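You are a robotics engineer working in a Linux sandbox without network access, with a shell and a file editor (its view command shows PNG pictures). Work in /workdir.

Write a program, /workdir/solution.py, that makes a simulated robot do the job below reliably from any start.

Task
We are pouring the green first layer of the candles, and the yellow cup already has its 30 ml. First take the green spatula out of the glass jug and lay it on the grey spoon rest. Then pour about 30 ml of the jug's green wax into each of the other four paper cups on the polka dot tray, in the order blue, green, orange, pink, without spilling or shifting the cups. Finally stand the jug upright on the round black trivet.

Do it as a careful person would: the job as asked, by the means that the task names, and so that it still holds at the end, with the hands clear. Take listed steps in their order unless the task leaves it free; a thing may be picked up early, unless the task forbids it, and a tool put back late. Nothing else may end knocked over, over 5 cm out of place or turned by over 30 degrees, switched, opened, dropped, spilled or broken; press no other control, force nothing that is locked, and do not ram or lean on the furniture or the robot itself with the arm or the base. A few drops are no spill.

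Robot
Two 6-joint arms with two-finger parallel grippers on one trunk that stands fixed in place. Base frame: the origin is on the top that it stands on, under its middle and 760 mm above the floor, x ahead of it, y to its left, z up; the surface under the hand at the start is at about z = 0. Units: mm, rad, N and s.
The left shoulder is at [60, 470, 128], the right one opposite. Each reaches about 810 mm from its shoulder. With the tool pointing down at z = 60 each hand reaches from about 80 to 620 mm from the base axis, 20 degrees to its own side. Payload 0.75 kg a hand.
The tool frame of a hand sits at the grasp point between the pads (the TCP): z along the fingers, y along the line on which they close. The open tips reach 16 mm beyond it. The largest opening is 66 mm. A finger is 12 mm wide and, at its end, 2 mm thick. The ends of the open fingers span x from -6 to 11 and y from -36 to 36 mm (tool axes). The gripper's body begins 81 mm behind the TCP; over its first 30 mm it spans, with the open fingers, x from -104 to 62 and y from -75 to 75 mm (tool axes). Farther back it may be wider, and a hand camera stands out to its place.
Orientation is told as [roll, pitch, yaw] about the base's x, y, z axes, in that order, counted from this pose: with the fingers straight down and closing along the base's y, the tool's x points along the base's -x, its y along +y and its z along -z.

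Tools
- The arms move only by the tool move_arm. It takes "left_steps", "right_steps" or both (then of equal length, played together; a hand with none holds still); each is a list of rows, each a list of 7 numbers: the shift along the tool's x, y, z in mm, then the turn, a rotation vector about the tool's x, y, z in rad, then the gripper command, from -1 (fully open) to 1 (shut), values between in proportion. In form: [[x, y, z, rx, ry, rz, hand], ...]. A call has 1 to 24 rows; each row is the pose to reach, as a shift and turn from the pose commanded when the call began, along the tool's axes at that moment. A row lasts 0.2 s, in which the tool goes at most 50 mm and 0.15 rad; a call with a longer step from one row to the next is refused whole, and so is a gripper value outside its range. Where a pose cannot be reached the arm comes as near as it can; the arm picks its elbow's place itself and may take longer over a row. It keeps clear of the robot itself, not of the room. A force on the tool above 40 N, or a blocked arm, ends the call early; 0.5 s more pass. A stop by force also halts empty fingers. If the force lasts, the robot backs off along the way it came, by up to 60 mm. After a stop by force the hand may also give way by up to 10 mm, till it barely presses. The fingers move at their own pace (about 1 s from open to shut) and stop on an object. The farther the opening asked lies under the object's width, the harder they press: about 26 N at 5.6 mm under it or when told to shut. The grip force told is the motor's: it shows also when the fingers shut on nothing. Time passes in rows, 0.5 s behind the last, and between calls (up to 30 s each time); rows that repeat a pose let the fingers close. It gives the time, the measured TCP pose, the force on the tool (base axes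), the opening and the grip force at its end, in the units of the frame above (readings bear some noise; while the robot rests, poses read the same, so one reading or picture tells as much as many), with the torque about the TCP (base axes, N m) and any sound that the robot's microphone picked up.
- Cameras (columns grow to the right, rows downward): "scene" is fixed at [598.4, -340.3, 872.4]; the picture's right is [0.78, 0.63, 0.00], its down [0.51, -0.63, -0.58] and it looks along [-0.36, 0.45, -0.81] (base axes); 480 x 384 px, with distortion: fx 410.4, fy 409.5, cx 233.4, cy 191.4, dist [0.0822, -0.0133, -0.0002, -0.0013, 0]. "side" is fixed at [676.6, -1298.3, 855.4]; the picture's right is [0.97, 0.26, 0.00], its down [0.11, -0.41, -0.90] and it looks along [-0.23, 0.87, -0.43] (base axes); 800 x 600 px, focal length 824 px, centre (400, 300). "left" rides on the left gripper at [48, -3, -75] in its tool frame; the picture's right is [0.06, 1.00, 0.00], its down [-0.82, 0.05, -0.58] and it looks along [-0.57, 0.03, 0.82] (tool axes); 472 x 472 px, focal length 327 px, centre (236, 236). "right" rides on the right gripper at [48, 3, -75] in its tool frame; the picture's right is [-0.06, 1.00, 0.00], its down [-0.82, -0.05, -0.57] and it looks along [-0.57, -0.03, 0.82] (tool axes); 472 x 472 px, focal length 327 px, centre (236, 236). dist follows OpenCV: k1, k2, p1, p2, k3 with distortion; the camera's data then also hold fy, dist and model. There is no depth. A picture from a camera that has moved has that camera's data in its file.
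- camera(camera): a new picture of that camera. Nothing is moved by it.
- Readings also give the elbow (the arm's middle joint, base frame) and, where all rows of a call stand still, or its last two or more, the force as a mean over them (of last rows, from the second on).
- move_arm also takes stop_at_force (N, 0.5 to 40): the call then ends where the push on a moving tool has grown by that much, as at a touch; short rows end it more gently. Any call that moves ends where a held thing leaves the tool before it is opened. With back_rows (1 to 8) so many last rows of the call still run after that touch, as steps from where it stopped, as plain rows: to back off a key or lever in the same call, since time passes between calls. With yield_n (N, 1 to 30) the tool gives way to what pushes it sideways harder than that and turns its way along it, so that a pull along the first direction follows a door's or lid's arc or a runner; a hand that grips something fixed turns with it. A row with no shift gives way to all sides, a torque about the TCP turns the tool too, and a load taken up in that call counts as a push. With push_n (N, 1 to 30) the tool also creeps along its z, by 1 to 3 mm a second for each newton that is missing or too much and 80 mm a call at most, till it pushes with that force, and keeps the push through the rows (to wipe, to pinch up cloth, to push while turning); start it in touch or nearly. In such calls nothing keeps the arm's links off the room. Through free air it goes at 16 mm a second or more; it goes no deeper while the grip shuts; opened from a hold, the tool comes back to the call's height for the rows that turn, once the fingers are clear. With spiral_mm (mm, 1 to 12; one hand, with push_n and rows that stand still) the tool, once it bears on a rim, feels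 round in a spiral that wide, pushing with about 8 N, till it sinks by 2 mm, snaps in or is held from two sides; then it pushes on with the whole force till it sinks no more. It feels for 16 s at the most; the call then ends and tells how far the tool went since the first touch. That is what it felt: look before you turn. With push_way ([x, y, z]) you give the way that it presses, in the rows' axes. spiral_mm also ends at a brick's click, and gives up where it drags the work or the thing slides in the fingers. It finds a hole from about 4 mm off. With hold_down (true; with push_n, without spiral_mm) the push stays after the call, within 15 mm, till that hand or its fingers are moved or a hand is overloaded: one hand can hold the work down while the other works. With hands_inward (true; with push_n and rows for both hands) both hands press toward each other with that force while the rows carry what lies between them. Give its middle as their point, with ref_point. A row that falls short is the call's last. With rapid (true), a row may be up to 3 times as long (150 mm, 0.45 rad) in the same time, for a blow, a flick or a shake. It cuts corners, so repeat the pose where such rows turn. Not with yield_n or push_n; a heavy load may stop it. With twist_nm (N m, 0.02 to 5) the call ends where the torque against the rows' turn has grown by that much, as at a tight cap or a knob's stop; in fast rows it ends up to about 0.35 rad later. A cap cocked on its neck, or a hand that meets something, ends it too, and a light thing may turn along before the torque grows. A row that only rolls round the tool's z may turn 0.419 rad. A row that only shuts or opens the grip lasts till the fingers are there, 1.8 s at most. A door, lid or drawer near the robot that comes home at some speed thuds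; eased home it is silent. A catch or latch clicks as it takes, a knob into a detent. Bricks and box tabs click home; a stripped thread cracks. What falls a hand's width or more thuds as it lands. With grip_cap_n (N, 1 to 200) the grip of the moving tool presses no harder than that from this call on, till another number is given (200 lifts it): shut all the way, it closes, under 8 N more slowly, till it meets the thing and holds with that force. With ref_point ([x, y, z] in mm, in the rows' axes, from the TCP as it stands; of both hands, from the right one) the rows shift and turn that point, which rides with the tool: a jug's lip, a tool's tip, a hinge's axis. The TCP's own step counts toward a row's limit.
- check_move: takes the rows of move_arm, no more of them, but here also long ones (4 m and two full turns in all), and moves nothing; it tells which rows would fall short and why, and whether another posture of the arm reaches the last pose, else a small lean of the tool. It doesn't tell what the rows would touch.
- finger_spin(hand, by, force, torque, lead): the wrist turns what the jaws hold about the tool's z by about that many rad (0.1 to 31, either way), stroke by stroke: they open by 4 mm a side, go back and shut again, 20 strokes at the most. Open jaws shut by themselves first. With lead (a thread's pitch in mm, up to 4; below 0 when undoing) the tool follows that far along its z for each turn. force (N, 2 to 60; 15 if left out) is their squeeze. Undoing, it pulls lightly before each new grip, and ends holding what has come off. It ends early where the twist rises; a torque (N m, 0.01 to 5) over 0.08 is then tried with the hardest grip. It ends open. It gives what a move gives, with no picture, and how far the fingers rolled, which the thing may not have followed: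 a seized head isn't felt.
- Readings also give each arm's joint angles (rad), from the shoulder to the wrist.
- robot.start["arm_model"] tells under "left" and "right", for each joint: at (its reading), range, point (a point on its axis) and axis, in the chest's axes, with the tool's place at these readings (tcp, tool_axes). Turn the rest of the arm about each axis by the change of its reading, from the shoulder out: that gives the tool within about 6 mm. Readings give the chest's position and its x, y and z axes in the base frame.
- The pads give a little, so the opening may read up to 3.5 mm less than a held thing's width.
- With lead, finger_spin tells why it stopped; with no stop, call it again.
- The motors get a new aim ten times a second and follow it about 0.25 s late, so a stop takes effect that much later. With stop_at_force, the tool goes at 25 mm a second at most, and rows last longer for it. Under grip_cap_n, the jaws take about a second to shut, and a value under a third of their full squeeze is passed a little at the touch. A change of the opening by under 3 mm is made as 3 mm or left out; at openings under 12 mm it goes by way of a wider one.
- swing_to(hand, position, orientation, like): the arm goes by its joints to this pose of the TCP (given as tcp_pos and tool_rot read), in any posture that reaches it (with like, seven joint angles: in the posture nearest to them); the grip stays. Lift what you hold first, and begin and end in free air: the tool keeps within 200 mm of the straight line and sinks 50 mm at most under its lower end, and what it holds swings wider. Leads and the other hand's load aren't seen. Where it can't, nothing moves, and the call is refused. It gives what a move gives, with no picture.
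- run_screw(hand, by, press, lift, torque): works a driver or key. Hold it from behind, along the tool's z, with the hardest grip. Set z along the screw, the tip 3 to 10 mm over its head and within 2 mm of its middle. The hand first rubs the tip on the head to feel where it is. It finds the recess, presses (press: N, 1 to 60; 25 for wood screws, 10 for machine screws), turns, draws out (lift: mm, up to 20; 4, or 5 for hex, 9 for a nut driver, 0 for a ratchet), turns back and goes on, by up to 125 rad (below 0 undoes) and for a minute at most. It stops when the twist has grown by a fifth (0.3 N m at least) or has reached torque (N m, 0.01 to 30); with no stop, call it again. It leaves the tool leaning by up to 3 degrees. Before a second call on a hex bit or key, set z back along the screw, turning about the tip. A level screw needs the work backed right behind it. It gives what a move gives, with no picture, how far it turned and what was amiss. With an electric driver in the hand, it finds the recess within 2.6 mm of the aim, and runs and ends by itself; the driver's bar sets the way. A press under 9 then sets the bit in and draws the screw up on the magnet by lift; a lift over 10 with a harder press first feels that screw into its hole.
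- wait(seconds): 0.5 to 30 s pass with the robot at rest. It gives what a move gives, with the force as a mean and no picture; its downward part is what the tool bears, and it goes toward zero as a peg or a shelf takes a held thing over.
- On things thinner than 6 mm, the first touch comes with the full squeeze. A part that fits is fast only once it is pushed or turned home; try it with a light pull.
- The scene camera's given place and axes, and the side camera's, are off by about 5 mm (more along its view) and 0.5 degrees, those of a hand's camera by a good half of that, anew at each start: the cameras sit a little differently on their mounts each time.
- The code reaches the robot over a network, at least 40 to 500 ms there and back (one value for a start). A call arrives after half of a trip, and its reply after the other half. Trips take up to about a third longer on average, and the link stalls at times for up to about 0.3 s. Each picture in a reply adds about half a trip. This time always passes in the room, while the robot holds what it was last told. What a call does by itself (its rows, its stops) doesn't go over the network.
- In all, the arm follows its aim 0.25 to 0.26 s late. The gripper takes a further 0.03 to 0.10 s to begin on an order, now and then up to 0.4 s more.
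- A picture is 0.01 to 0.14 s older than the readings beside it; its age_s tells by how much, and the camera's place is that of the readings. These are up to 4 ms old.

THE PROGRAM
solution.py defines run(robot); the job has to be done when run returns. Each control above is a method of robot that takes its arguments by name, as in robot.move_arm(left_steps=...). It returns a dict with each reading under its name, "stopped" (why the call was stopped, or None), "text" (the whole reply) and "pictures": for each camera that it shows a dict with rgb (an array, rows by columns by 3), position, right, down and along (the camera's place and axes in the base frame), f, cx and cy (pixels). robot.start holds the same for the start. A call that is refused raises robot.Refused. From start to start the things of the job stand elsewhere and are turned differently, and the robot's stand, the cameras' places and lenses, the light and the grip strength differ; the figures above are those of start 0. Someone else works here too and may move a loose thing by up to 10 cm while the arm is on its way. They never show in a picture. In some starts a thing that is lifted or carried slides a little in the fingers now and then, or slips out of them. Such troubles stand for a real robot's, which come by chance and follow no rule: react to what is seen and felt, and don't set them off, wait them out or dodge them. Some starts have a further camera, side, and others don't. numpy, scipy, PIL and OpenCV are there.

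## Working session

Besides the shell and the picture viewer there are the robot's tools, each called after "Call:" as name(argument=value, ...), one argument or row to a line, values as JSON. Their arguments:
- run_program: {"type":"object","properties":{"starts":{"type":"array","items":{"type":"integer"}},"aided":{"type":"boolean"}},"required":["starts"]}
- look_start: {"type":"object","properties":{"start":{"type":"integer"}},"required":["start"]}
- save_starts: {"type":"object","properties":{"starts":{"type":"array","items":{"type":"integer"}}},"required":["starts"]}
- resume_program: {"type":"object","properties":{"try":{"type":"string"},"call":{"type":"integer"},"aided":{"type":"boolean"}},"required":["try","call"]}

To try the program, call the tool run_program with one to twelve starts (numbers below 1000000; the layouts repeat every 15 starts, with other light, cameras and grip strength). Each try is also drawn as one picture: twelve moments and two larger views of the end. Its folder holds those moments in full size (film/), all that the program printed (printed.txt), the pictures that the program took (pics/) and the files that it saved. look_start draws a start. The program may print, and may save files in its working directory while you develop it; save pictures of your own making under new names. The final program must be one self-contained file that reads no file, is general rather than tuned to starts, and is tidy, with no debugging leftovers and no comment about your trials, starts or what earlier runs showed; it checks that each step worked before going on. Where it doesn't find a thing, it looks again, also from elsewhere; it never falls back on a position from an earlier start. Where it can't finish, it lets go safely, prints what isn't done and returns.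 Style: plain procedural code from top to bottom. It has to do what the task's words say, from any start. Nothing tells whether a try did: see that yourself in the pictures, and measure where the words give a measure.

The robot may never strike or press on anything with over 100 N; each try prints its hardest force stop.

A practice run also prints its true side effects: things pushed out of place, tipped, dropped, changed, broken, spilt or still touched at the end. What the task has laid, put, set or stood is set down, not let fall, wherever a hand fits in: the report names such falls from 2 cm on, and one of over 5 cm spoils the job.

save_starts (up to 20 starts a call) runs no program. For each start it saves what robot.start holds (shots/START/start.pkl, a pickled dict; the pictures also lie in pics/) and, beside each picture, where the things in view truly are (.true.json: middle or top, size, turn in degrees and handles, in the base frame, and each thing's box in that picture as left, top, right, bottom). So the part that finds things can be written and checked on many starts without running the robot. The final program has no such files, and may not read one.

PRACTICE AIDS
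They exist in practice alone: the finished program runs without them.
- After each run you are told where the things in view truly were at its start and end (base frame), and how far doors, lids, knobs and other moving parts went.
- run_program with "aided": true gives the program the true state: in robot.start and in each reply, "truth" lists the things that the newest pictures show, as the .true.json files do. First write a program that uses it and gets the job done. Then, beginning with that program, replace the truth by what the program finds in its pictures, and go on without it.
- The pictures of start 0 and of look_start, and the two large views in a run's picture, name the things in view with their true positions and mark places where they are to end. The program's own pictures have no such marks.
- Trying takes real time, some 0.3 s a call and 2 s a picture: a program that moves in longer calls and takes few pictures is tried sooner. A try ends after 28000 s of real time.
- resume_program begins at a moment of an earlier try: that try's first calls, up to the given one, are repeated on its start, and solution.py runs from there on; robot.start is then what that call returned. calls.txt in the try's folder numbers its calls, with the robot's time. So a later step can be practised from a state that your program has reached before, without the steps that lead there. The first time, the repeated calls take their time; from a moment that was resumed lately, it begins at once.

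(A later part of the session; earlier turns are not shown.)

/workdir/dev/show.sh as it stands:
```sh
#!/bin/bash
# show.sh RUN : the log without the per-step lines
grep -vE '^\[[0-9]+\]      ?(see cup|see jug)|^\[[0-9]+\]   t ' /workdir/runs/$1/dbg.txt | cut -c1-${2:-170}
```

Call:
run_program(
  starts=[2001,2002,2003,2004,2005,2006,2007,2008,2009,2010,2011,2012],
)

```text
start 2001: the program ran to its end; ended at 515 s after 313 calls; force stops 0; side effects: none; picture: runs/021_start2001/film.png
truly, at the start (base frame, mm): silicone spatula middle [447.0, 195.0, 94.0], turned 73.0 degrees; spoon rest middle [260.0, 270.0, 15.0], turned -90.0 degrees; glass measuring jug middle [448.0, 171.0, 49.0], turned -132.0 degrees; wicked paper cup middle [333.0, -59.0, 44.0], turned 35.0 degrees; wicked paper cup middle [246.0, -58.0, 44.0], turned -50.0 degrees; wicked paper cup middle [283.0, 74.0, 44.0], turned 84.0 degrees; wicked paper cup middle [391.0, 28.0, 44.0], turned 20.0 degrees; trivet top [580.0, 40.0, 18.0], turned -90.0 degrees; candle wick middle [310.0, 87.0, 76.0]; candle wick middle [385.0, -8.0, 77.0]; candle wick middle [348.0, -31.0, 80.0]; steel wax pitcher middle [363.0, -576.0, 48.0], turned 60.0 degrees; candle wick middle [218.0, -66.0, 68.0]; left hot plate heat dial middle [473.0, -545.0, 43.0], turned to 210.0 degrees (shut 210.0, open 0.0); polka dot tray middle [303.0, -29.0, 20.0], turned -112.0 degrees; craft stick middle [332.0, 415.0, 1.0], turned -66.0 degrees
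truly, at the end (base frame, mm): silicone spatula middle [263.0, 273.0, 18.0], turned 90.0 degrees; spoon rest middle [265.0, 270.0, 15.0], turned -91.0 degrees; glass measuring jug middle [571.0, 58.0, 67.0], turned -128.0 degrees; wicked paper cup middle [333.0, -59.0, 44.0], turned 35.0 degrees; wicked paper cup middle [246.0, -58.0, 44.0], turned -50.0 degrees; wicked paper cup middle [283.0, 74.0, 44.0], turned 84.0 degrees; wicked paper cup middle [391.0, 28.0, 44.0], turned 20.0 degrees; steel wax pitcher middle [363.0, -576.0, 48.0], turned 60.0 degrees; craft stick middle [332.0, 415.0, 1.0], turned -66.0 degrees; craft stick middle [287.0, 447.0, 1.0], turned -81.0 degrees; steel wax pitcher middle [477.0, 456.0, 48.0], turned 10.0 degrees; craft stick middle [262.0, 419.0, 1.0], turned -88.0 degrees; craft stick middle [247.0, 441.0, 1.0], turned -90.0 degrees; left hot plate heat dial middle [473.0, -545.0, 43.0], turned to 210.0 degrees (shut 210.0, open 0.0); craft stick middle [232.0, 424.0, 1.0], turned -91.0 degrees; craft stick middle [220.0, 435.0, 1.0], turned -92.0 degrees
truly, parts that move: left hot plate heat dial turns from 210 (shut) to 0 (open) degrees: 210 at the start, 210 to 210 on the way, 210 at the end
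blue cup: 29 ml
green cup: 31 ml
orange cup: 30 ml
pink cup: 28 ml

start 2002: the program ran to its end; ended at 487 s after 303 calls; force stops 0; side effects: none; picture: runs/021_start2002/film.png
truly, at the start (base frame, mm): silicone spatula middle [447.0, 195.0, 94.0], turned 73.0 degrees; spoon rest middle [260.0, 270.0, 15.0], turned -90.0 degrees; glass measuring jug middle [448.0, 171.0, 49.0], turned -132.0 degrees; wicked paper cup middle [333.0, -59.0, 44.0], turned 35.0 degrees; wicked paper cup middle [209.0, -100.0, 44.0], turned -94.0 degrees; wicked paper cup middle [284.0, 50.0, 44.0], turned 82.0 degrees; wicked paper cup middle [391.0, 28.0, 44.0], turned 20.0 degrees; trivet top [580.0, 40.0, 18.0], turned -90.0 degrees; candle wick middle [348.0, -32.0, 80.0]; candle wick middle [385.0, -8.0, 77.0]; candle wick middle [311.0, 62.0, 76.0]; candle wick middle [347.0, -146.0, 82.0]; candle wick middle [183.0, -85.0, 68.0]; wicked paper cup middle [317.0, -149.0, 44.0], turned -65.0 degrees; polka dot tray middle [303.0, -29.0, 20.0], turned -112.0 degrees; craft stick middle [332.0, 415.0, 1.0], turned -66.0 degrees
truly, at the end (base frame, mm): silicone spatula middle [264.0, 275.0, 18.0], turned 90.0 degrees; spoon rest middle [264.0, 270.0, 15.0], turned -90.0 degrees; glass measuring jug middle [592.0, 69.0, 67.0], turned -96.0 degrees; wicked paper cup middle [333.0, -59.0, 44.0], turned 35.0 degrees; wicked paper cup middle [209.0, -100.0, 44.0], turned -94.0 degrees; wicked paper cup middle [284.0, 50.0, 44.0], turned 82.0 degrees; wicked paper cup middle [391.0, 28.0, 44.0], turned 20.0 degrees; trivet top [580.0, 40.0, 18.0], turned -90.0 degrees; steel wax pitcher middle [363.0, -576.0, 48.0], turned 60.0 degrees; craft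 stick middle [332.0, 415.0, 1.0], turned -66.0 degrees; steel wax pitcher middle [477.0, 456.0, 48.0], turned 10.0 degrees; craft stick middle [287.0, 447.0, 1.0], turned -81.0 degrees; left hot plate heat dial middle [473.0, -545.0, 43.0], turned to 210.0 degrees (shut 210.0, open 0.0); craft stick middle [262.0, 419.0, 1.0], turned -88.0 degrees; craft stick middle [247.0, 441.0, 1.0], turned -90.0 degrees; craft stick middle [233.0, 424.0, 1.0], turned -92.0 degrees
truly, parts that move: left hot plate heat dial turns from 210 (shut) to 0 (open) degrees: 210 at the start, 210 to 210 on the way, 210 at the end
blue cup: 30 ml
green cup: 32 ml
orange cup: 30 ml
pink cup: 29 ml

start 2003: the program ran to its end; ended at 512 s after 311 calls; force stops 0; side effects: none; picture: runs/021_start2003/film.png
truly, at the start (base frame, mm): silicone spatula middle [447.0, 195.0, 94.0], turned 73.0 degrees; spoon rest middle [260.0, 270.0, 15.0], turned -90.0 degrees; glass measuring jug middle [448.0, 171.0, 49.0], turned -132.0 degrees; wicked paper cup middle [333.0, -59.0, 44.0], turned 35.0 degrees; wicked paper cup middle [213.0, -77.0, 44.0], turned -177.0 degrees; wicked paper cup middle [287.0, 34.0, 44.0], turned -10.0 degrees; wicked paper cup middle [391.0, 28.0, 44.0], turned 20.0 degrees; trivet top [580.0, 40.0, 18.0], turned -90.0 degrees; steel wax pitcher middle [363.0, -576.0, 48.0], turned 60.0 degrees; candle wick middle [298.0, 6.0, 76.0]; candle wick middle [385.0, -8.0, 77.0]; left hot plate heat dial middle [473.0, -545.0, 43.0], turned to 210.0 degrees (shut 210.0, open 0.0); candle wick middle [348.0, -31.0, 80.0]; candle wick middle [225.0, -50.0, 68.0]; craft stick middle [262.0, 419.0, 1.0], turned -88.0 degrees; craft stick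 middle [332.0, 415.0, 1.0], turned -66.0 degrees
truly, at the end (base frame, mm): silicone spatula middle [263.0, 274.0, 18.0], turned 89.0 degrees; spoon rest middle [265.0, 270.0, 15.0], turned -91.0 degrees; glass measuring jug middle [584.0, 64.0, 67.0], turned -102.0 degrees; wicked paper cup middle [333.0, -59.0, 44.0], turned 35.0 degrees; wicked paper cup middle [213.0, -77.0, 44.0], turned -177.0 degrees; wicked paper cup middle [287.0, 34.0, 44.0], turned -10.0 degrees; wicked paper cup middle [391.0, 28.0, 44.0], turned 20.0 degrees; trivet top [580.0, 40.0, 18.0], turned -90.0 degrees; steel wax pitcher middle [363.0, -576.0, 48.0], turned 60.0 degrees; craft stick middle [332.0, 415.0, 1.0], turned -66.0 degrees; craft stick middle [287.0, 447.0, 1.0], turned -81.0 degrees; steel wax pitcher middle [477.0, 456.0, 48.0], turned 10.0 degrees; craft stick middle [262.0, 419.0, 1.0], turned -88.0 degrees; craft stick middle [247.0, 441.0, 1.0], turned -90.0 degrees; left hot plate heat dial middle [473.0, -545.0, 43.0], turned to 210.0 degrees (shut 210.0, open 0.0); craft stick middle [232.0, 424.0, 1.0], turned -91.0 degrees
truly, parts that move: left hot plate heat dial turns from 210 (shut) to 0 (open) degrees: 210 at the start, 210 to 210 on the way, 210 at the end
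blue cup: 31 ml
green cup: 28 ml
orange cup: 30 ml
pink cup: 29 ml

start 2004: the program ran to its end; ended at 525 s after 316 calls; force stops 0; side effects: none; picture: runs/021_start2004/film.png
truly, at the start (base frame, mm): silicone spatula middle [447.0, 195.0, 94.0], turned 73.0 degrees; spoon rest middle [260.0, 270.0, 15.0], turned -90.0 degrees; glass measuring jug middle [448.0, 171.0, 49.0], turned -132.0 degrees; wicked paper cup middle [333.0, -59.0, 44.0], turned 35.0 degrees; wicked paper cup middle [246.0, -58.0, 44.0], turned -50.0 degrees; wicked paper cup middle [280.0, 60.0, 44.0], turned 99.0 degrees; wicked paper cup middle [391.0, 28.0, 44.0], turned 20.0 degrees; trivet top [580.0, 40.0, 18.0], turned -90.0 degrees; candle wick middle [348.0, -31.0, 80.0]; candle wick middle [218.0, -66.0, 68.0]; candle wick middle [347.0, -146.0, 82.0]; candle wick middle [385.0, -8.0, 77.0]; candle wick middle [303.0, 79.0, 76.0]; wicked paper cup middle [317.0, -149.0, 44.0], turned -65.0 degrees; polka dot tray middle [303.0, -29.0, 20.0], turned -112.0 degrees; craft stick middle [332.0, 415.0, 1.0], turned -66.0 degrees
truly, at the end (base frame, mm): silicone spatula middle [263.0, 274.0, 18.0], turned 89.0 degrees; spoon rest middle [264.0, 270.0, 15.0], turned -90.0 degrees; glass measuring jug middle [581.0, 59.0, 67.0], turned -101.0 degrees; wicked paper cup middle [333.0, -59.0, 44.0], turned 35.0 degrees; wicked paper cup middle [246.0, -58.0, 44.0], turned -50.0 degrees; wicked paper cup middle [280.0, 60.0, 44.0], turned 99.0 degrees; wicked paper cup middle [391.0, 28.0, 44.0], turned 20.0 degrees; trivet top [580.0, 40.0, 18.0], turned -90.0 degrees; steel wax pitcher middle [363.0, -576.0, 48.0], turned 60.0 degrees; steel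 wax pitcher middle [477.0, 456.0, 48.0], turned 10.0 degrees; craft stick middle [332.0, 415.0, 1.0], turned -66.0 degrees; craft stick middle [287.0, 447.0, 1.0], turned -81.0 degrees; left hot plate heat dial middle [473.0, -545.0, 43.0], turned to 210.0 degrees (shut 210.0, open 0.0); craft stick middle [262.0, 419.0, 1.0], turned -88.0 degrees; craft stick middle [247.0, 441.0, 1.0], turned -90.0 degrees; craft stick middle [232.0, 424.0, 1.0], turned -91.0 degrees
truly, parts that move: left hot plate heat dial turns from 210 (shut) to 0 (open) degrees: 210 at the start, 210 to 210 on the way, 210 at the end
blue cup: 31 ml
green cup: 30 ml
orange cup: 29 ml
pink cup: 32 ml

start 2005: the program ran to its end; ended at 427 s after 321 calls; force stops 0; side effects: none; picture: runs/021_start2005/film.png
truly, at the start (base frame, mm): silicone spatula middle [447.0, 195.0, 94.0], turned 73.0 degrees; spoon rest middle [260.0, 270.0, 15.0], turned -90.0 degrees; glass measuring jug middle [448.0, 171.0, 49.0], turned -132.0 degrees; wicked paper cup middle [333.0, -59.0, 44.0], turned 35.0 degrees; wicked paper cup middle [232.0, -29.0, 44.0], turned 1.0 degrees; wicked paper cup middle [289.0, 85.0, 44.0], turned 81.0 degrees; wicked paper cup middle [391.0, 28.0, 44.0], turned 20.0 degrees; trivet top [580.0, 40.0, 18.0], turned -90.0 degrees; candle wick middle [348.0, -32.0, 80.0]; candle wick middle [220.0, -56.0, 68.0]; candle wick middle [385.0, -8.0, 77.0]; candle wick middle [347.0, -146.0, 82.0]; candle wick middle [316.0, 97.0, 76.0]; wicked paper cup middle [317.0, -149.0, 44.0], turned -65.0 degrees; polka dot tray middle [303.0, -29.0, 20.0], turned -112.0 degrees; craft stick middle [332.0, 415.0, 1.0], turned -66.0 degrees
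truly, at the end (base frame, mm): silicone spatula middle [253.0, 275.0, 16.0], turned 92.0 degrees; spoon rest middle [260.0, 270.0, 15.0], turned -91.0 degrees; glass measuring jug middle [585.0, 61.0, 67.0], turned -95.0 degrees; wicked paper cup middle [333.0, -59.0, 44.0], turned 35.0 degrees; wicked paper cup middle [232.0, -29.0, 44.0], turned 1.0 degrees; wicked paper cup middle [289.0, 85.0, 44.0], turned 81.0 degrees; wicked paper cup middle [391.0, 28.0, 44.0], turned 20.0 degrees; trivet top [580.0, 40.0, 18.0], turned -90.0 degrees; steel wax pitcher middle [363.0, -576.0, 48.0], turned 60.0 degrees; craft stick middle [332.0, 415.0, 1.0], turned -66.0 degrees; craft stick middle [287.0, 447.0, 1.0], turned -81.0 degrees; steel wax pitcher middle [477.0, 456.0, 48.0], turned 10.0 degrees; craft stick middle [263.0, 419.0, 1.0], turned -87.0 degrees; craft stick middle [247.0, 441.0, 1.0], turned -90.0 degrees; left hot plate heat dial middle [473.0, -545.0, 43.0], turned to 210.0 degrees (shut 210.0, open 0.0); craft stick middle [233.0, 424.0, 1.0], turned -92.0 degrees
truly, parts that move: left hot plate heat dial turns from 210 (shut) to 0 (open) degrees: 210 at the start, 210 to 210 on the way, 210 at the end
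blue cup: 31 ml
green cup: 30 ml
orange cup: 30 ml
pink cup: 28 ml

start 2006: the program ran to its end; ended at 410 s after 301 calls; force stops 0; side effects: none; picture: runs/021_start2006/film.png
truly, at the start (base frame, mm): silicone spatula middle [447.0, 195.0, 94.0], turned 73.0 degrees; spoon rest middle [260.0, 270.0, 15.0], turned -90.0 degrees; glass measuring jug middle [448.0, 171.0, 49.0], turned -132.0 degrees; wicked paper cup middle [333.0, -59.0, 44.0], turned 35.0 degrees; wicked paper cup middle [213.0, -81.0, 44.0], turned -179.0 degrees; wicked paper cup middle [287.0, 34.0, 44.0], turned -10.0 degrees; wicked paper cup middle [391.0, 28.0, 44.0], turned 20.0 degrees; trivet top [580.0, 40.0, 18.0], turned -90.0 degrees; candle wick middle [348.0, -32.0, 80.0]; candle wick middle [298.0, 6.0, 76.0]; candle wick middle [225.0, -54.0, 68.0]; candle wick middle [385.0, -8.0, 77.0]; candle wick middle [347.0, -146.0, 82.0]; wicked paper cup middle [317.0, -149.0, 44.0], turned -65.0 degrees; polka dot tray middle [303.0, -29.0, 20.0], turned -112.0 degrees; craft stick middle [332.0, 415.0, 1.0], turned -66.0 degrees
truly, at the end (base frame, mm): silicone spatula middle [255.0, 274.0, 17.0], turned 91.0 degrees; spoon rest middle [260.0, 270.0, 15.0], turned -90.0 degrees; glass measuring jug middle [577.0, 57.0, 67.0], turned -101.0 degrees; wicked paper cup middle [333.0, -59.0, 44.0], turned 35.0 degrees; wicked paper cup middle [213.0, -81.0, 44.0], turned -179.0 degrees; wicked paper cup middle [287.0, 34.0, 44.0], turned -10.0 degrees; wicked paper cup middle [391.0, 28.0, 44.0], turned 20.0 degrees; steel wax pitcher middle [363.0, -576.0, 48.0], turned 60.0 degrees; craft stick middle [332.0, 415.0, 1.0], turned -66.0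 degrees; craft stick middle [287.0, 447.0, 1.0], turned -81.0 degrees; steel wax pitcher middle [477.0, 456.0, 48.0], turned 10.0 degrees; craft stick middle [262.0, 419.0, 1.0], turned -88.0 degrees; craft stick middle [247.0, 441.0, 1.0], turned -90.0 degrees; left hot plate heat dial middle [473.0, -545.0, 43.0], turned to 210.0 degrees (shut 210.0, open 0.0); craft stick middle [233.0, 424.0, 1.0], turned -92.0 degrees; craft stick middle [220.0, 435.0, 1.0], turned -92.0 degrees
truly, parts that move: left hot plate heat dial turns from 210 (shut) to 0 (open) degrees: 210 at the start, 210 to 210 on the way, 210 at the end
blue cup: 31 ml
green cup: 29 ml
orange cup: 31 ml
pink cup: 30 ml

start 2007: the program ran to its end; ended at 452 s after 317 calls; force stops 0; side effects: none; picture: runs/021_start2007/film.png
truly, at the start (base frame, mm): silicone spatula middle [447.0, 195.0, 94.0], turned 73.0 degrees; spoon rest middle [260.0, 270.0, 15.0], turned -90.0 degrees; glass measuring jug middle [448.0, 171.0, 49.0], turned -132.0 degrees; wicked paper cup middle [333.0, -59.0, 44.0], turned 35.0 degrees; wicked paper cup middle [246.0, -58.0, 44.0], turned -50.0 degrees; wicked paper cup middle [272.0, 59.0, 44.0], turned -2.0 degrees; wicked paper cup middle [391.0, 28.0, 44.0], turned 20.0 degrees; trivet top [580.0, 40.0, 18.0], turned -90.0 degrees; candle wick middle [287.0, 33.0, 76.0]; steel wax pitcher middle [363.0, -576.0, 48.0], turned 60.0 degrees; candle wick middle [385.0, -8.0, 77.0]; candle wick middle [348.0, -31.0, 80.0]; left hot plate heat dial middle [473.0, -545.0, 43.0], turned to 210.0 degrees (shut 210.0, open 0.0); craft stick middle [332.0, 415.0, 1.0], turned -66.0 degrees; candle wick middle [218.0, -66.0, 68.0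]; craft stick middle [262.0, 419.0, 1.0], turned -88.0 degrees
truly, at the end (base frame, mm): silicone spatula middle [262.0, 273.0, 18.0], turned 90.0 degrees; spoon rest middle [264.0, 270.0, 15.0], turned -90.0 degrees; glass measuring jug middle [578.0, 58.0, 67.0], turned -96.0 degrees; wicked paper cup middle [333.0, -59.0, 44.0], turned 35.0 degrees; wicked paper cup middle [246.0, -58.0, 44.0], turned -50.0 degrees; wicked paper cup middle [272.0, 59.0, 44.0], turned -2.0 degrees; wicked paper cup middle [391.0, 28.0, 44.0], turned 20.0 degrees; trivet top [580.0, 40.0, 18.0], turned -90.0 degrees; steel wax pitcher middle [363.0, -576.0, 48.0], turned 60.0 degrees; steel wax pitcher middle [477.0, 456.0, 48.0], turned 10.0 degrees; craft stick middle [332.0, 415.0, 1.0], turned -66.0 degrees; craft stick middle [287.0, 447.0, 1.0], turned -81.0 degrees; craft stick middle [263.0, 419.0, 1.0], turned -87.0 degrees; left hot plate heat dial middle [473.0, -545.0, 43.0], turned to 210.0 degrees (shut 210.0, open 0.0); craft stick middle [247.0, 441.0, 1.0], turned -90.0 degrees; craft stick middle [232.0, 424.0, 1.0], turned -91.0 degrees
truly, parts that move: left hot plate heat dial turns from 210 (shut) to 0 (open) degrees: 210 at the start, 210 to 210 on the way, 210 at the end
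blue cup: 31 ml
green cup: 30 ml
orange cup: 29 ml
pink cup: 28 ml

start 2008: the program ran to its end; ended at 413 s after 304 calls; force stops 0; side effects: none; picture: runs/021_start2008/film.png
truly, at the start (base frame, mm): silicone spatula middle [447.0, 195.0, 94.0], turned 73.0 degrees; spoon rest middle [260.0, 270.0, 15.0], turned -90.0 degrees; glass measuring jug middle [448.0, 171.0, 49.0], turned -132.0 degrees; wicked paper cup middle [333.0, -59.0, 44.0], turned 35.0 degrees; wicked paper cup middle [216.0, -85.0, 44.0], turned 6.0 degrees; wicked paper cup middle [287.0, 34.0, 44.0], turned -10.0 degrees; wicked paper cup middle [391.0, 28.0, 44.0], turned 20.0 degrees; trivet top [580.0, 40.0, 18.0], turned -90.0 degrees; candle wick middle [348.0, -32.0, 80.0]; candle wick middle [298.0, 6.0, 76.0]; candle wick middle [347.0, -146.0, 82.0]; candle wick middle [206.0, -113.0, 68.0]; candle wick middle [385.0, -8.0, 77.0]; wicked paper cup middle [317.0, -149.0, 44.0], turned -65.0 degrees; polka dot tray middle [303.0, -29.0, 20.0], turned -112.0 degrees; craft stick middle [332.0, 415.0, 1.0], turned -66.0 degrees
truly, at the end (base frame, mm): silicone spatula middle [262.0, 274.0, 18.0], turned 91.0 degrees; spoon rest middle [264.0, 270.0, 15.0], turned -90.0 degrees; glass measuring jug middle [580.0, 59.0, 67.0], turned -95.0 degrees; wicked paper cup middle [333.0, -59.0, 44.0], turned 35.0 degrees; wicked paper cup middle [216.0, -85.0, 44.0], turned 6.0 degrees; wicked paper cup middle [287.0, 34.0, 44.0], turned -10.0 degrees; wicked paper cup middle [391.0, 28.0, 44.0], turned 20.0 degrees; trivet top [580.0, 40.0, 18.0], turned -90.0 degrees; steel wax pitcher middle [363.0, -576.0, 48.0], turned 60.0 degrees; craft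 stick middle [332.0, 415.0, 1.0], turned -66.0 degrees; craft stick middle [287.0, 447.0, 1.0], turned -81.0 degrees; steel wax pitcher middle [477.0, 456.0, 48.0], turned 10.0 degrees; left hot plate heat dial middle [473.0, -545.0, 43.0], turned to 210.0 degrees (shut 210.0, open 0.0); craft stick middle [262.0, 419.0, 1.0], turned -88.0 degrees; craft stick middle [247.0, 441.0, 1.0], turned -90.0 degrees; craft stick middle [233.0, 424.0, 1.0], turned -92.0 degrees
truly, parts that move: left hot plate heat dial turns from 210 (shut) to 0 (open) degrees: 210 at the start, 210 to 210 on the way, 210 at the end
blue cup: 32 ml
green cup: 29 ml
orange cup: 30 ml
pink cup: 29 ml

start 2009: the program ran to its end; ended at 875 s after 444 calls; force stops 0; side effects: none; picture: runs/021_start2009/film.png
truly, at the start (base frame, mm): silicone spatula middle [447.0, 195.0, 94.0], turned 73.0 degrees; spoon rest middle [260.0, 270.0, 15.0], turned -90.0 degrees; glass measuring jug middle [448.0, 171.0, 49.0], turned -132.0 degrees; wicked paper cup middle [333.0, -59.0, 44.0], turned 35.0 degrees; wicked paper cup middle [246.0, -58.0, 44.0], turned -50.0 degrees; wicked paper cup middle [291.0, 78.0, 44.0], turned 4.0 degrees; wicked paper cup middle [391.0, 28.0, 44.0], turned 20.0 degrees; trivet top [580.0, 40.0, 18.0], turned -90.0 degrees; candle wick middle [348.0, -32.0, 80.0]; candle wick middle [218.0, -66.0, 68.0]; candle wick middle [347.0, -146.0, 82.0]; candle wick middle [385.0, -8.0, 77.0]; candle wick middle [309.0, 54.0, 76.0]; wicked paper cup middle [317.0, -149.0, 44.0], turned -65.0 degrees; polka dot tray middle [303.0, -29.0, 20.0], turned -112.0 degrees; craft stick middle [262.0, 419.0, 1.0], turned -88.0 degrees
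truly, at the end (base frame, mm): silicone spatula middle [262.0, 274.0, 18.0], turned 91.0 degrees; spoon rest middle [263.0, 270.0, 15.0], turned -89.0 degrees; glass measuring jug middle [565.0, 50.0, 67.0], turned -134.0 degrees; wicked paper cup middle [333.0, -59.0, 44.0], turned 35.0 degrees; wicked paper cup middle [246.0, -58.0, 44.0], turned -50.0 degrees; wicked paper cup middle [291.0, 78.0, 44.0], turned 4.0 degrees; wicked paper cup middle [391.0, 28.0, 44.0], turned 20.0 degrees; trivet top [580.0, 40.0, 18.0], turned -90.0 degrees; steel wax pitcher middle [363.0, -576.0, 48.0], turned 60.0 degrees; steel wax pitcher middle [477.0, 456.0, 48.0], turned 10.0 degrees; craft stick middle [332.0, 415.0, 1.0], turned -66.0 degrees; craft stick middle [287.0, 447.0, 1.0], turned -81.0 degrees; craft stick middle [262.0, 419.0, 1.0], turned -88.0 degrees; craft stick middle [247.0, 441.0, 1.0], turned -90.0 degrees; left hot plate heat dial middle [473.0, -545.0, 43.0], turned to 210.0 degrees (shut 210.0, open 0.0); craft stick middle [233.0, 424.0, 1.0], turned -92.0 degrees
truly, parts that move: left hot plate heat dial turns from 210 (shut) to 0 (open) degrees: 210 at the start, 210 to 210 on the way, 210 at the end; desk fan vanes turns from 0 (shut) to 180 (open) degrees: 0 at the start, 0 to 0 on the way, 0 at the end; desk fan speed dial turns from 0 (shut) to 120 (open) degrees: 0 at the start, 0 to 0 on the way, 0 at the end
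blue cup: 30 ml
green cup: 29 ml
orange cup: 27 ml
pink cup: 27 ml

start 2010: the program ran to its end; ended at 539 s after 319 calls; force stops 0; side effects: none; picture: runs/021_start2010/film.png
truly, at the start (base frame, mm): silicone spatula middle [447.0, 195.0, 94.0], turned 73.0 degrees; spoon rest middle [260.0, 270.0, 15.0], turned -90.0 degrees; glass measuring jug middle [448.0, 171.0, 49.0], turned -132.0 degrees; wicked paper cup middle [333.0, -59.0, 44.0], turned 35.0 degrees; wicked paper cup middle [208.0, -102.0, 44.0], turned -13.0 degrees; wicked paper cup middle [282.0, 46.0, 44.0], turned 80.0 degrees; wicked paper cup middle [391.0, 28.0, 44.0], turned 20.0 degrees; trivet top [580.0, 40.0, 18.0], turned -90.0 degrees; candle wick middle [348.0, -32.0, 80.0]; candle wick middle [347.0, -146.0, 82.0]; candle wick middle [189.0, -125.0, 68.0]; candle wick middle [385.0, -8.0, 77.0]; candle wick middle [310.0, 57.0, 76.0]; wicked paper cup middle [317.0, -149.0, 44.0], turned -65.0 degrees; polka dot tray middle [303.0, -29.0, 20.0], turned -112.0 degrees; craft stick middle [332.0, 415.0, 1.0], turned -66.0 degrees
truly, at the end (base frame, mm): silicone spatula middle [262.0, 273.0, 18.0], turned 90.0 degrees; spoon rest middle [265.0, 270.0, 15.0], turned -91.0 degrees; glass measuring jug middle [581.0, 53.0, 67.0], turned -101.0 degrees; wicked paper cup middle [333.0, -59.0, 44.0], turned 35.0 degrees; wicked paper cup middle [208.0, -102.0, 44.0], turned -13.0 degrees; wicked paper cup middle [282.0, 46.0, 44.0], turned 80.0 degrees; wicked paper cup middle [391.0, 28.0, 44.0], turned 20.0 degrees; steel wax pitcher middle [363.0, -576.0, 48.0], turned 60.0 degrees; steel wax pitcher middle [477.0, 456.0, 48.0], turned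 10.0 degrees; craft stick middle [332.0, 415.0, 1.0], turned -66.0 degrees; craft stick middle [287.0, 447.0, 1.0], turned -81.0 degrees; craft stick middle [262.0, 419.0, 1.0], turned -88.0 degrees; craft stick middle [247.0, 441.0, 1.0], turned -90.0 degrees; left hot plate heat dial middle [473.0, -545.0, 43.0], turned to 210.0 degrees (shut 210.0, open 0.0); craft stick middle [233.0, 424.0, 1.0], turned -92.0 degrees; craft stick middle [220.0, 435.0, 1.0], turned -92.0 degrees
truly, parts that move: left hot plate heat dial turns from 210 (shut) to 0 (open) degrees: 210 at the start, 210 to 210 on the way, 210 at the end
blue cup: 30 ml
green cup: 31 ml
orange cup: 28 ml
pink cup: 30 ml

start 2011: the program ran to its end; ended at 404 s after 313 calls; force stops 0; side effects: none; picture: runs/021_start2011/film.png
truly, at the start (base frame, mm): silicone spatula middle [447.0, 195.0, 94.0], turned 73.0 degrees; spoon rest middle [260.0, 270.0, 15.0], turned -90.0 degrees; glass measuring jug middle [448.0, 171.0, 49.0], turned -132.0 degrees; wicked paper cup middle [333.0, -59.0, 44.0], turned 35.0 degrees; wicked paper cup middle [246.0, -58.0, 44.0], turned -50.0 degrees; wicked paper cup middle [285.0, 60.0, 44.0], turned 8.0 degrees; wicked paper cup middle [391.0, 28.0, 44.0], turned 20.0 degrees; trivet top [580.0, 40.0, 18.0], turned -90.0 degrees; candle wick middle [348.0, -32.0, 80.0]; candle wick middle [304.0, 37.0, 76.0]; candle wick middle [218.0, -66.0, 68.0]; candle wick middle [385.0, -8.0, 77.0]; candle wick middle [347.0, -146.0, 82.0]; wicked paper cup middle [317.0, -149.0, 44.0], turned -65.0 degrees; polka dot tray middle [303.0, -29.0, 20.0], turned -112.0 degrees; craft stick middle [332.0, 415.0, 1.0], turned -66.0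 degrees
truly, at the end (base frame, mm): silicone spatula middle [256.0, 274.0, 17.0], turned 90.0 degrees; spoon rest middle [259.0, 270.0, 15.0], turned -89.0 degrees; glass measuring jug middle [583.0, 56.0, 67.0], turned -96.0 degrees; wicked paper cup middle [333.0, -59.0, 44.0], turned 35.0 degrees; wicked paper cup middle [246.0, -58.0, 44.0], turned -50.0 degrees; wicked paper cup middle [285.0, 60.0, 44.0], turned 8.0 degrees; wicked paper cup middle [391.0, 28.0, 44.0], turned 20.0 degrees; trivet top [580.0, 40.0, 18.0], turned -90.0 degrees; steel wax pitcher middle [363.0, -576.0, 48.0], turned 60.0 degrees; craft stick middle [332.0, 415.0, 1.0], turned -66.0 degrees; steel wax pitcher middle [477.0, 456.0, 48.0], turned 10.0 degrees; craft stick middle [287.0, 447.0, 1.0], turned -81.0 degrees; craft stick middle [263.0, 419.0, 1.0], turned -88.0 degrees; left hot plate heat dial middle [473.0, -545.0, 43.0], turned to 210.0 degrees (shut 210.0, open 0.0); craft stick middle [247.0, 441.0, 1.0], turned -90.0 degrees; craft stick middle [233.0, 424.0, 1.0], turned -92.0 degrees
truly, parts that move: left hot plate heat dial turns from 210 (shut) to 0 (open) degrees: 210 at the start, 210 to 210 on the way, 210 at the end
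blue cup: 33 ml
green cup: 31 ml
orange cup: 30 ml
pink cup: 29 ml

start 2012: the program ran to its end; ended at 411 s after 312 calls; force stops 0; side effects: none; picture: runs/021_start2012/film.png
truly, at the start (base frame, mm): silicone spatula middle [447.0, 195.0, 94.0], turned 73.0 degrees; spoon rest middle [260.0, 270.0, 15.0], turned -90.0 degrees; glass measuring jug middle [448.0, 171.0, 49.0], turned -132.0 degrees; wicked paper cup middle [333.0, -59.0, 44.0], turned 35.0 degrees; wicked paper cup middle [246.0, -58.0, 44.0], turned -50.0 degrees; wicked paper cup middle [283.0, 57.0, 44.0], turned -120.0 degrees; wicked paper cup middle [391.0, 28.0, 44.0], turned 20.0 degrees; trivet top [580.0, 40.0, 18.0], turned -90.0 degrees; candle wick middle [348.0, -32.0, 80.0]; candle wick middle [218.0, -66.0, 68.0]; candle wick middle [347.0, -146.0, 82.0]; candle wick middle [385.0, -8.0, 77.0]; candle wick middle [253.0, 56.0, 76.0]; wicked paper cup middle [317.0, -149.0, 44.0], turned -65.0 degrees; polka dot tray middle [303.0, -29.0, 20.0], turned -112.0 degrees; craft stick middle [262.0, 419.0, 1.0], turned -88.0 degrees
truly, at the end (base frame, mm): silicone spatula middle [263.0, 275.0, 18.0], turned 90.0 degrees; spoon rest middle [264.0, 270.0, 15.0], turned -89.0 degrees; glass measuring jug middle [579.0, 50.0, 67.0], turned -106.0 degrees; wicked paper cup middle [333.0, -59.0, 44.0], turned 35.0 degrees; wicked paper cup middle [246.0, -58.0, 44.0], turned -50.0 degrees; wicked paper cup middle [283.0, 57.0, 44.0], turned -120.0 degrees; wicked paper cup middle [391.0, 28.0, 44.0], turned 20.0 degrees; trivet top [580.0, 40.0, 18.0], turned -90.0 degrees; steel wax pitcher middle [363.0, -576.0, 48.0], turned 60.0 degrees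; craft stick middle [332.0, 415.0, 1.0], turned -66.0 degrees; craft stick middle [287.0, 447.0, 1.0], turned -81.0 degrees; steel wax pitcher middle [477.0, 456.0, 48.0], turned 10.0 degrees; craft stick middle [262.0, 419.0, 1.0], turned -88.0 degrees; left hot plate heat dial middle [473.0, -545.0, 43.0], turned to 210.0 degrees (shut 210.0, open 0.0); craft stick middle [247.0, 441.0, 1.0], turned -90.0 degrees; craft stick middle [233.0, 424.0, 1.0], turned -92.0 degrees
truly, parts that move: left hot plate heat dial turns from 210 (shut) to 0 (open) degrees: 210 at the start, 210 to 210 on the way, 210 at the end
blue cup: 32 ml
green cup: 30 ml
orange cup: 30 ml
pink cup: 31 ml
```

```bash
cd /workdir && python dev/stat.py 021; dev/show.sh 021_start2009 150 | grep -v 'jug model' | tail -n +8 | head -120
```

```text
start2001 fill (155.7 158.7 142.5) 47.5 first 47.9 b28.9 g30.7 o29.9 p28.3 | pre 0.0 | stand -100 [-22.6   3.8  -0. ] 1.4 -30.5  
start2002 fill (164.7 158.2 153.6) 47.3 first 46.8 b30.2 g31.8 o29.8 p28.5 | pre 0.0 | stand -95 [ 6.2  1.5 -1.5] 1.2 -8.4  
start2003 fill (161.5 162.0 154.6) 46.9 first 46.4 b31.2 g28.5 o30.5 p28.9 | pre 0.0 | stand -95 [-3.4  1.4 -0.7] 1.3 -102.5  
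start2004 fill (166.1 169.4 163.7) 46.4 first 48.6 b31.4 g29.9 o29.1 p25.8 p32.2* | pre 0.0 | stand -95 [-3.4  3.4 -0.6] 1.6 9.4  
start2005 fill (175.0 170.7 168.7) 45.9 first 48.1 b31.1 g29.7 o30.1 p28.1 | pre 0.0 | stand -95 [ 5.1  2.7 -1.2] 1.5 6.1  
start2006 fill (154.2 154.8 146.7) 47.7 first 49.9 b30.6 g29.5 o30.9 p29.6 | pre 0.0 | stand -95 [-3.7  1.7 -1.8] 0.8 -101.6  
start2007 fill (177.0 174.6 181.5) 45.2 first 48.3 b30.7 g30.1 o29.2 p27.5 | pre 0.0 | stand -95 [-1.7  0.6  0.6] 1.0 -95.9  
start2008 fill (155.5 158.5 147.7) 47.6 first 49.8 b31.9 g28.6 o30.4 p29.2 | pre 0.0 | stand -95 [-2.4  4.5 -1.1] 1.1 10.1  
start2009 fill (165.7 165.2 168.0) 46.4 first 46.8 b30.0 g29.4 o24.7 o27.1* p27.0 | pre 0.0 | stand -95 [-31.7  -4.   -1. ] 2.1 -31.6 FAILFAILFAIL 
start2010 fill (155.4 156.4 149.8) 47.6 first 49.8 b29.7 g30.7 o28.3 p30.0 | pre 0.0 | stand -100 [ 0.9 -0.2 -0.5] 0.4 -100.8  
start2011 fill (183.1 176.2 176.9) 45.2 first 47.4 b32.7 g30.6 o26.3 o29.8* p29.2 | pre 0.0 | stand -95 [ 0.6  3.5 -0.5] 2.5 8.4  
start2012 fill (166.3 161.6 162.3) 46.8 first 49.0 b32.4 g29.7 o30.4 p30.7 | pre 0.0 | stand -100 [-9.9 -0.2 -1.5] 1.6 -48.2  
final-level 8.4 +- 2.1; final-reading 7.5 +- 2.6; final 29.6 +- 1.6 [-0.25762583 23.07140298]
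[43] at spatula [-0.1  0.9  2.3] share 0.93
[51] gripped 17.9 [-0.2  0.7  1.3]
[59] still there spoon rest [-2.2 -9.7 -0. ] turn 0.3 share 0.59
[60] spatula in hand [-1.3 -0.5 -5.6] [13.  -0.8  0.5] share 0.99 17.8
[77] on rest [-67.5   1.6  19.2] [82.4  5.2 18.6] share 1.00
[84] find jug [433.2 158.7   0. ] [433.2 158.7   0. ] -128.0 score 0.43
[84]   found [433.8 158.9   0. ] -130.3
[84] fill (165.7 165.2 168.0) 46.4
[84] grip 83 66
[88] still there jug [-2.  -1.4 -0. ] turn -2.2 share 0.54
[93] still there jug [-1.8 -1.4 -0. ] turn 1.4 share 0.53
[101] gripped 9.7 [ 1.1 -2.6  1.6]
[107] plan -126 slack 0.29 320 0 60 23 way 0.19 watch 0.42
[112] cup blue [ 0.3  0.2 -0.2] ml 0.0
[115] poured blue 0.0 tilt 46.4
[144] poured blue 30.0 tilt 48.7
[146] plan -141 slack 0.19 320 20 60 7 way 0.21 watch 0.31
[151] cup green [-0.  -0.2 -0.5] ml 0.0
[155] poured green 0.0 tilt 48.7
[188] poured green 29.4 tilt 52.4
[190] plan -120 slack 0.35 320 0 56 13 way 0.25 watch 0.24
[195] cup orange [-1.3  0.1 -0.4] ml 0.0
[198] poured orange 0.0 tilt 52.4
[229] poured orange 24.7 tilt 56.0
[234] poured orange 27.1 tilt 56.3
[236] plan -120 slack 0.35 320 0 56 9 way 0.37 watch 0.23
[239] cup pink [-0.6  1.  -0. ] ml 0.0
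[241] poured pink 0.0 tilt 56.3
[276] poured pink 27.0 tilt 60.4
[281] find trivet [578.  42.   0.] [584.  48.   0.] 0.0 score 0.68
[281]   found [582.9  46.4   0. ] -0.8
[282] stand -95 slack 0.20 8
[288] still there trivet [-6.2 -3.7  0. ] turn -0.1 share 0.53
[292] still there trivet [ 0.1 -0.2 -0. ] turn -0.3 share 0.62
[307] standing [-31.9  -4.4  -1.3] 2.0 -32.0 score - share 0.46
[307] FAILED stand_jug () the jug does not stand on the trivet
[313] standing [-32.1  -4.   -0.8] 2.1 -30.6 score - share 0.46
[320] find jug [433.8 158.9   0. ] [565.8  28.9   0. ] -168.0 score 0.29
[326] find jug [565.8  28.9   0. ] [559.8  30.9   0. ] -136.0 score 0.30
[333] find jug [545.  54.   0.] [665. 112.   0.] 136.0 score 0.18
[333] find jug [734. 126.   0.] [584. -24.   0.] 0.0 score 0.00
[333] find jug [ 359. -204.    0.] [ 209. -354.    0.] 0.0 score 0.00
[339] find jug [270.   0.   0.] [284.  64.   0.] 32.0 score 0.15
[345] find jug [510.   0.   0.] [562.  30.   0.] 0.0 score 0.19
[352] find jug [270. 220.   0.] [276.  92.   0.] 120.0 score 0.17
[358] find jug [510. 220.   0.] [536. 112.   0.] -112.0 score 0.21
[358] find jug [ 270. -220.    0.] [ 120. -370.    0.] 0.0 score 0.00
[358] find jug [ 510. -220.    0.] [ 360. -370.    0.] 0.0 score 0.00
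[365] find jug [270. 420.   0.] [324. 282.   0.] -72.0 score 0.21
[372] find jug [510. 420.   0.] [658. 282.   0.] -128.0 score 0.21
[372] FAILED stand_jug () the jug was not found
[378] standing [-32.1  -4.6  -0.8] 1.8 -31.0 score - share 0.45
[385] find jug [433.8 158.9   0. ] [565.8  28.9   0. ] -168.0 score 0.28
[391] find jug [565.8  28.9   0. ] [559.8  30.9   0. ] -136.0 score 0.29
[398] find jug [542.  60.   0.] [660. 112.   0.] 128.0 score 0.17
[398] find jug [734. 126.   0.] [584. -24.   0.] 0.0 score 0.00
[398] find jug [ 359. -204.    0.] [ 209. -354.    0.] 0.0 score 0.00
[404] find jug [270.   0.   0.] [284.  64.   0.] 32.0 score 0.16
[410] find jug [510.   0.   0.] [562.  30.   0.] 0.0 score 0.18
[417] find jug [270. 220.   0.] [324. 114.   0.] 24.0 score 0.17
[423] find jug [510. 220.   0.] [534. 112.   0.] -112.0 score 0.21
[423] find jug [ 270. -220.    0.] [ 120. -370.    0.] 0.0 score 0.00
[423] find jug [ 510. -220.    0.] [ 360. -370.    0.] 0.0 score 0.00
[430] find jug [270. 420.   0.] [308. 550.   0.] 136.0 score 0.21
[437] find jug [510. 420.   0.] [658. 282.   0.] -128.0 score 0.22
[437] FAILED stand_jug () the jug was not found
[443] standing [-31.7  -4.   -1. ] 2.1 -31.6 score - share 0.49
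cpu 44 robot 874 calls 444
```

View /workdir/runs/021_start2009/film.png

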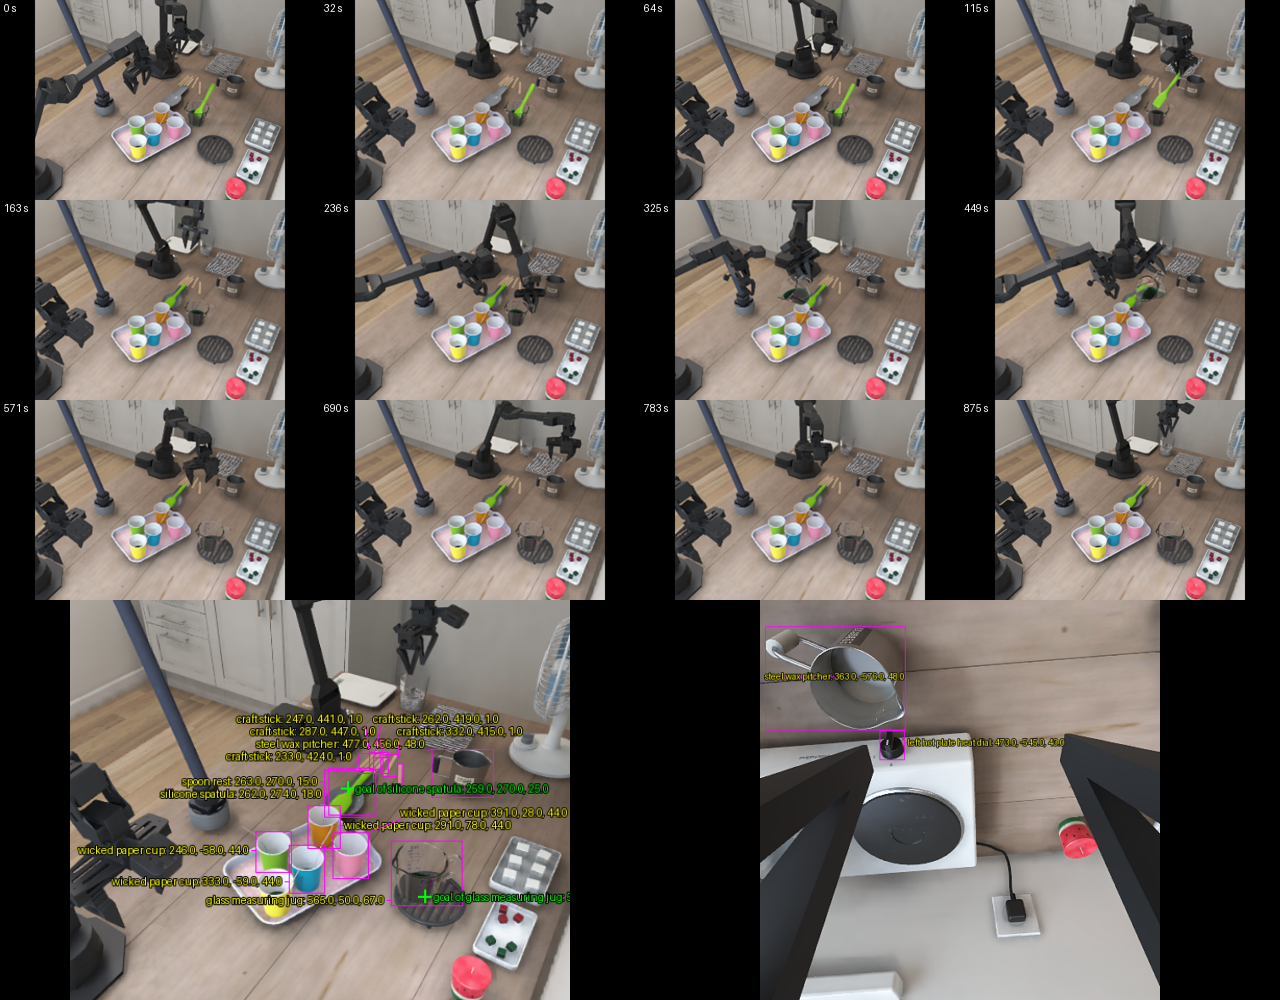

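```bash
cd /workdir && cat dev/pics.py | head -30; dev/show.sh 021_start2009 190 | grep 'jug model' | sed -n '1p;$p' ; grep -E '^\[(2[89][0-9]|30[0-7])\]' runs/021_start2009/dbg.txt | cut -c1-150; grep -E 'see jug' runs/021_start2009/dbg.txt | awk 'NR%6==1' | cut -c1-100; python - <<'E'
import pickle,numpy as np
L=pickle.load(open('/workdir/runs/021_start2009/log.pkl','rb'))
for i in range(283,303):
    n,k,r=L[i]
    print(i,n,k.get('camera') or [(a,len(b)) for a,b in k.items()], list(r.get('pictures',{})), r.get('left_tcp_pos'), r.get('left_gripper_width'), r.get('left_contact_force'))
E
```

```text
# pics.py RUN cols scale call...   montage of pictures by call number of the log
import pickle,sys,cv2,numpy as np
L=pickle.load(open(f'/workdir/runs/{sys.argv[1]}/log.pkl','rb')); cols=int(sys.argv[2]); sc=float(sys.argv[3]); ims=[]
for a in sys.argv[4:]:
    i=int(a)
    while L[i][0]!='camera': i+=1
    im=list(L[i][2]['pictures'].values())[0]['rgb'][:,:,::-1].copy(); im=cv2.resize(im,None,fx=sc,fy=sc,interpolation=cv2.INTER_CUBIC if sc>1 else cv2.INTER_AREA)
    cv2.putText(im,str(i),(3,14),0,0.5,(0,255,255),1); ims.append(im)
H=max(i.shape[0] for i in ims); W=max(i.shape[1] for i in ims)
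ims=[cv2.copyMakeBorder(i,0,H-i.shape[0],0,W-i.shape[1],0) for i in ims]
while len(ims)%cols: ims.append(np.zeros_like(ims[0]))
cv2.imwrite('/workdir/view/a.png',np.vstack([np.hstack(ims[k:k+cols]) for k in range(0,len(ims),cols)]))
[106]     jug model [446.  175.2 224.4] -130.6 0.4 0.1 w 9.7 truth ()
[291]     jug model [583.8  65.2  62.4] -94.9 0.2 0.2 w 8.7 truth ()
[281] find trivet [578.  42.   0.] [584.  48.   0.] 0.0 score 0.68
[281]   found [582.9  46.4   0. ] -0.8
[282] stand -95 slack 0.20 8
[288]     jug model [584.3  67.5 105.1] -94.5 -0.1 -0.8 w 8.5 truth ()
[288] still there trivet [-6.2 -3.7  0. ] turn -0.1 share 0.53
[288]     see jug [13.1 12.6 -7.6] (0 0 12) share 0.65
[291]     jug model [583.8  65.2  62.4] -94.9 0.2 0.2 w 8.7 truth ()
[292] still there trivet [ 0.1 -0.2 -0. ] turn -0.3 share 0.62
[307] standing [-31.9  -4.4  -1.3] 2.0 -32.0 score - share 0.46
[307] FAILED stand_jug () the jug does not stand on the trivet
[115]     see jug [ 1.3  5.  -3.5] (0 0 0) share 0.73
[127]     see jug [ 1.   0.3 -0.3] (0 0 0) share 0.73
[139]     see jug [ 1.1  0.3 -0.7] (0 0 0) share 0.79
[161]     see jug [ 0.2 -2.5  0.5] (0 0 0) share 0.71
[173]     see jug [ 0.   0.6 -0.4] (0 0 0) share 0.87
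[185]     see jug [ 0.   0.3 -0.8] (0 0 0) share 0.81
[206]     see jug [-0.4  0.5 -0.3] (0 0 0) share 0.80
[218]     see jug [-0.3  0.5 -0.3] (0 0 0) share 0.88
[234]     see jug [ 0.4  0.3 -0.5] (0 0 0) share 0.79
[251]     see jug [ 0.6 -0.2  0.2] (0 0 0) share 0.86
[263]     see jug [ 1.1 -0.3 -0. ] (0 0 0) share 0.84
[276]     see jug [ 0.5  0.1 -0.1] (0 0 0) share 0.80
283 move_arm [('left_steps', 21)] [] [580.9, 120.2, 257.5] 8.5 [-14.2, 12.4, -5.9]
284 move_arm [('left_steps', 14)] [] [581.8, 115.1, 134.0] 8.5 [1.0, -1.0, 1.9]
285 move_arm [('left_steps', 2)] [] [579.4, 118.5, 127.1] 8.5 [3.2, -2.1, 1.4]
286 move_arm [('left_steps', 2)] [] [578.6, 121.3, 123.2] 8.5 [-2.6, 3.7, -2.4]
287 move_arm [('right_steps', 15), ('left_steps', 15)] [] [579.4, 122.5, 123.0] 8.5 [2.4, -1.1, -3.2]
288 camera right ['right'] None None None
289 move_arm [('left_steps', 7)] [] [567.9, 110.2, 105.9] 8.5 [3.1, 0.0, 2.0]
290 move_arm [('left_steps', 2)] [] [566.5, 108.0, 104.4] 8.5 [2.7, -0.6, 2.9]
291 move_arm [('left_steps', 7)] [] [565.2, 107.7, 87.5] 8.7 [2.1, -2.5, 2.4]
292 camera right ['right'] None None None
293 move_arm [('left_steps', 1)] [] [564.9, 107.7, 86.9] 25.8 [0.2, -2.1, 0.3]
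294 move_arm [('left_steps', 2)] [] [564.2, 106.9, 87.1] 25.6 [6.8, -4.9, 0.3]
295 move_arm [('left_steps', 2)] [] [563.2, 106.7, 86.5] 25.6 [7.5, -6.2, -2.2]
296 move_arm [('left_steps', 2)] [] [562.7, 106.5, 86.8] 25.6 [7.7, -5.1, -4.6]
297 move_arm [('left_steps', 2)] [] [562.5, 105.3, 87.9] 25.5 [12.6, -11.1, -7.3]
298 move_arm [('left_steps', 2)] [] [562.1, 105.7, 91.7] 25.8 [6.9, -6.2, -6.7]
299 move_arm [('left_steps', 9)] [] [520.8, 116.1, 113.5] 25.8 [12.8, -10.4, -5.8]
300 move_arm [('left_steps', 10)] [] [518.1, 123.1, 251.2] 25.8 [0.7, 0.0, -7.6]
301 move_arm [('right_steps', 15)] [] [518.4, 123.6, 254.4] 25.8 [2.2, -1.0, -5.8]
302 move_arm [('left_steps', 14)] [] [495.7, 115.2, 230.1] 65.7 [-16.6, 13.3, -8.6]
```

```bash
cd /workdir && python dev/pics.py 021_start2009 2 1.3 276 288 292 303; for r in 2001 2002 2003 2004 2005 2006 2007 2008 2010 2011 2012; do echo $r $(grep -A9 '\] stand ' runs/021_start$r/dbg.txt | grep -E 'see jug|still there' | cut -c1-70 | tr -s ' '); done
```

```text
2001 [292] still there trivet [-0.4 1.4 0. ] turn -0.2 share 0.55 [292] see jug [ 3.8 0.9 -0.1] (0 0 0) share 0.72 [297] still there trivet [-0.1 1.1 0. ] turn 0.1 share 0.59
2002 [284] still there trivet [-0.7 1.1 0. ] turn 0.0 share 0.50 [284] see jug [-1.3 3.4 5.8] (0 0 0) share 0.71 [287] still there trivet [-0.6 0.6 0. ] turn 0.1 share 0.54
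2003 [291] still there trivet [ 1.5 -3.2 -0. ] turn 8.7 share 0.46 [291] see jug [ 1.3 -0.1 2.3] (0 0 0) share 0.67 [295] still there trivet [-6. -3.7 0. ] turn -0.1 share 0.57
2004 [296] still there trivet [0.1 0.6 0. ] turn 0.1 share 0.52 [296] see jug [ 3.3 -0.3 1.8] (0 0 0) share 0.73 [300] still there trivet [10.5 9.4 -0. ] turn 3.2 share 0.60
2005 [300] still there trivet [0.4 1.3 0. ] turn 0.1 share 0.43 [300] see jug [-2.1 2.3 3.9] (0 0 12) share 0.63 [305] still there trivet [0.2 1.3 0. ] turn -0.1 share 0.52
2006 [282] still there trivet [1. 1. 0.] turn -0.2 share 0.48 [282] see jug [-9.6 0.8 2.7] (0 0 0) share 0.70 [285] still there trivet [1.4 1.1 0. ] turn -0.0 share 0.61
2007 [298] still there trivet [ 0.4 -0.2 0. ] turn 0.0 share 0.44 [298] see jug [-3. -0.1 1.2] (0 0 12) share 0.58 [302] still there trivet [0.2 0.3 0. ] turn 0.0 share 0.49
2008 [283] still there trivet [-0.3 0.1 0. ] turn -0.0 share 0.53 [283] see jug [-1.4 -0.9 5.6] (0 0 0) share 0.82 [288] still there trivet [0.3 0.7 0. ] turn -0.1 share 0.61
2010 [300] still there trivet [1.2 0.6 0. ] turn -0.0 share 0.55 [300] see jug [-3.2 -2.9 2.4] (0 0 0) share 0.72 [303] still there trivet [1.7 0.5 0. ] turn -0.0 share 0.69
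2011 [294] still there trivet [0.8 1. 0. ] turn -0.0 share 0.46 [294] see jug [-3.1 -2. 3.5] (0 0 0) share 0.73 [297] still there trivet [0.9 0.9 0. ] turn 0.1 share 0.53
2012 [291] still there trivet [0.4 1. 0. ] turn -0.1 share 0.50 [291] see jug [ 4.9 -5.5 2.8] (0 0 0) share 0.76 [296] still there trivet [10.6 9.1 -0. ] turn 3.4 share 0.57
```

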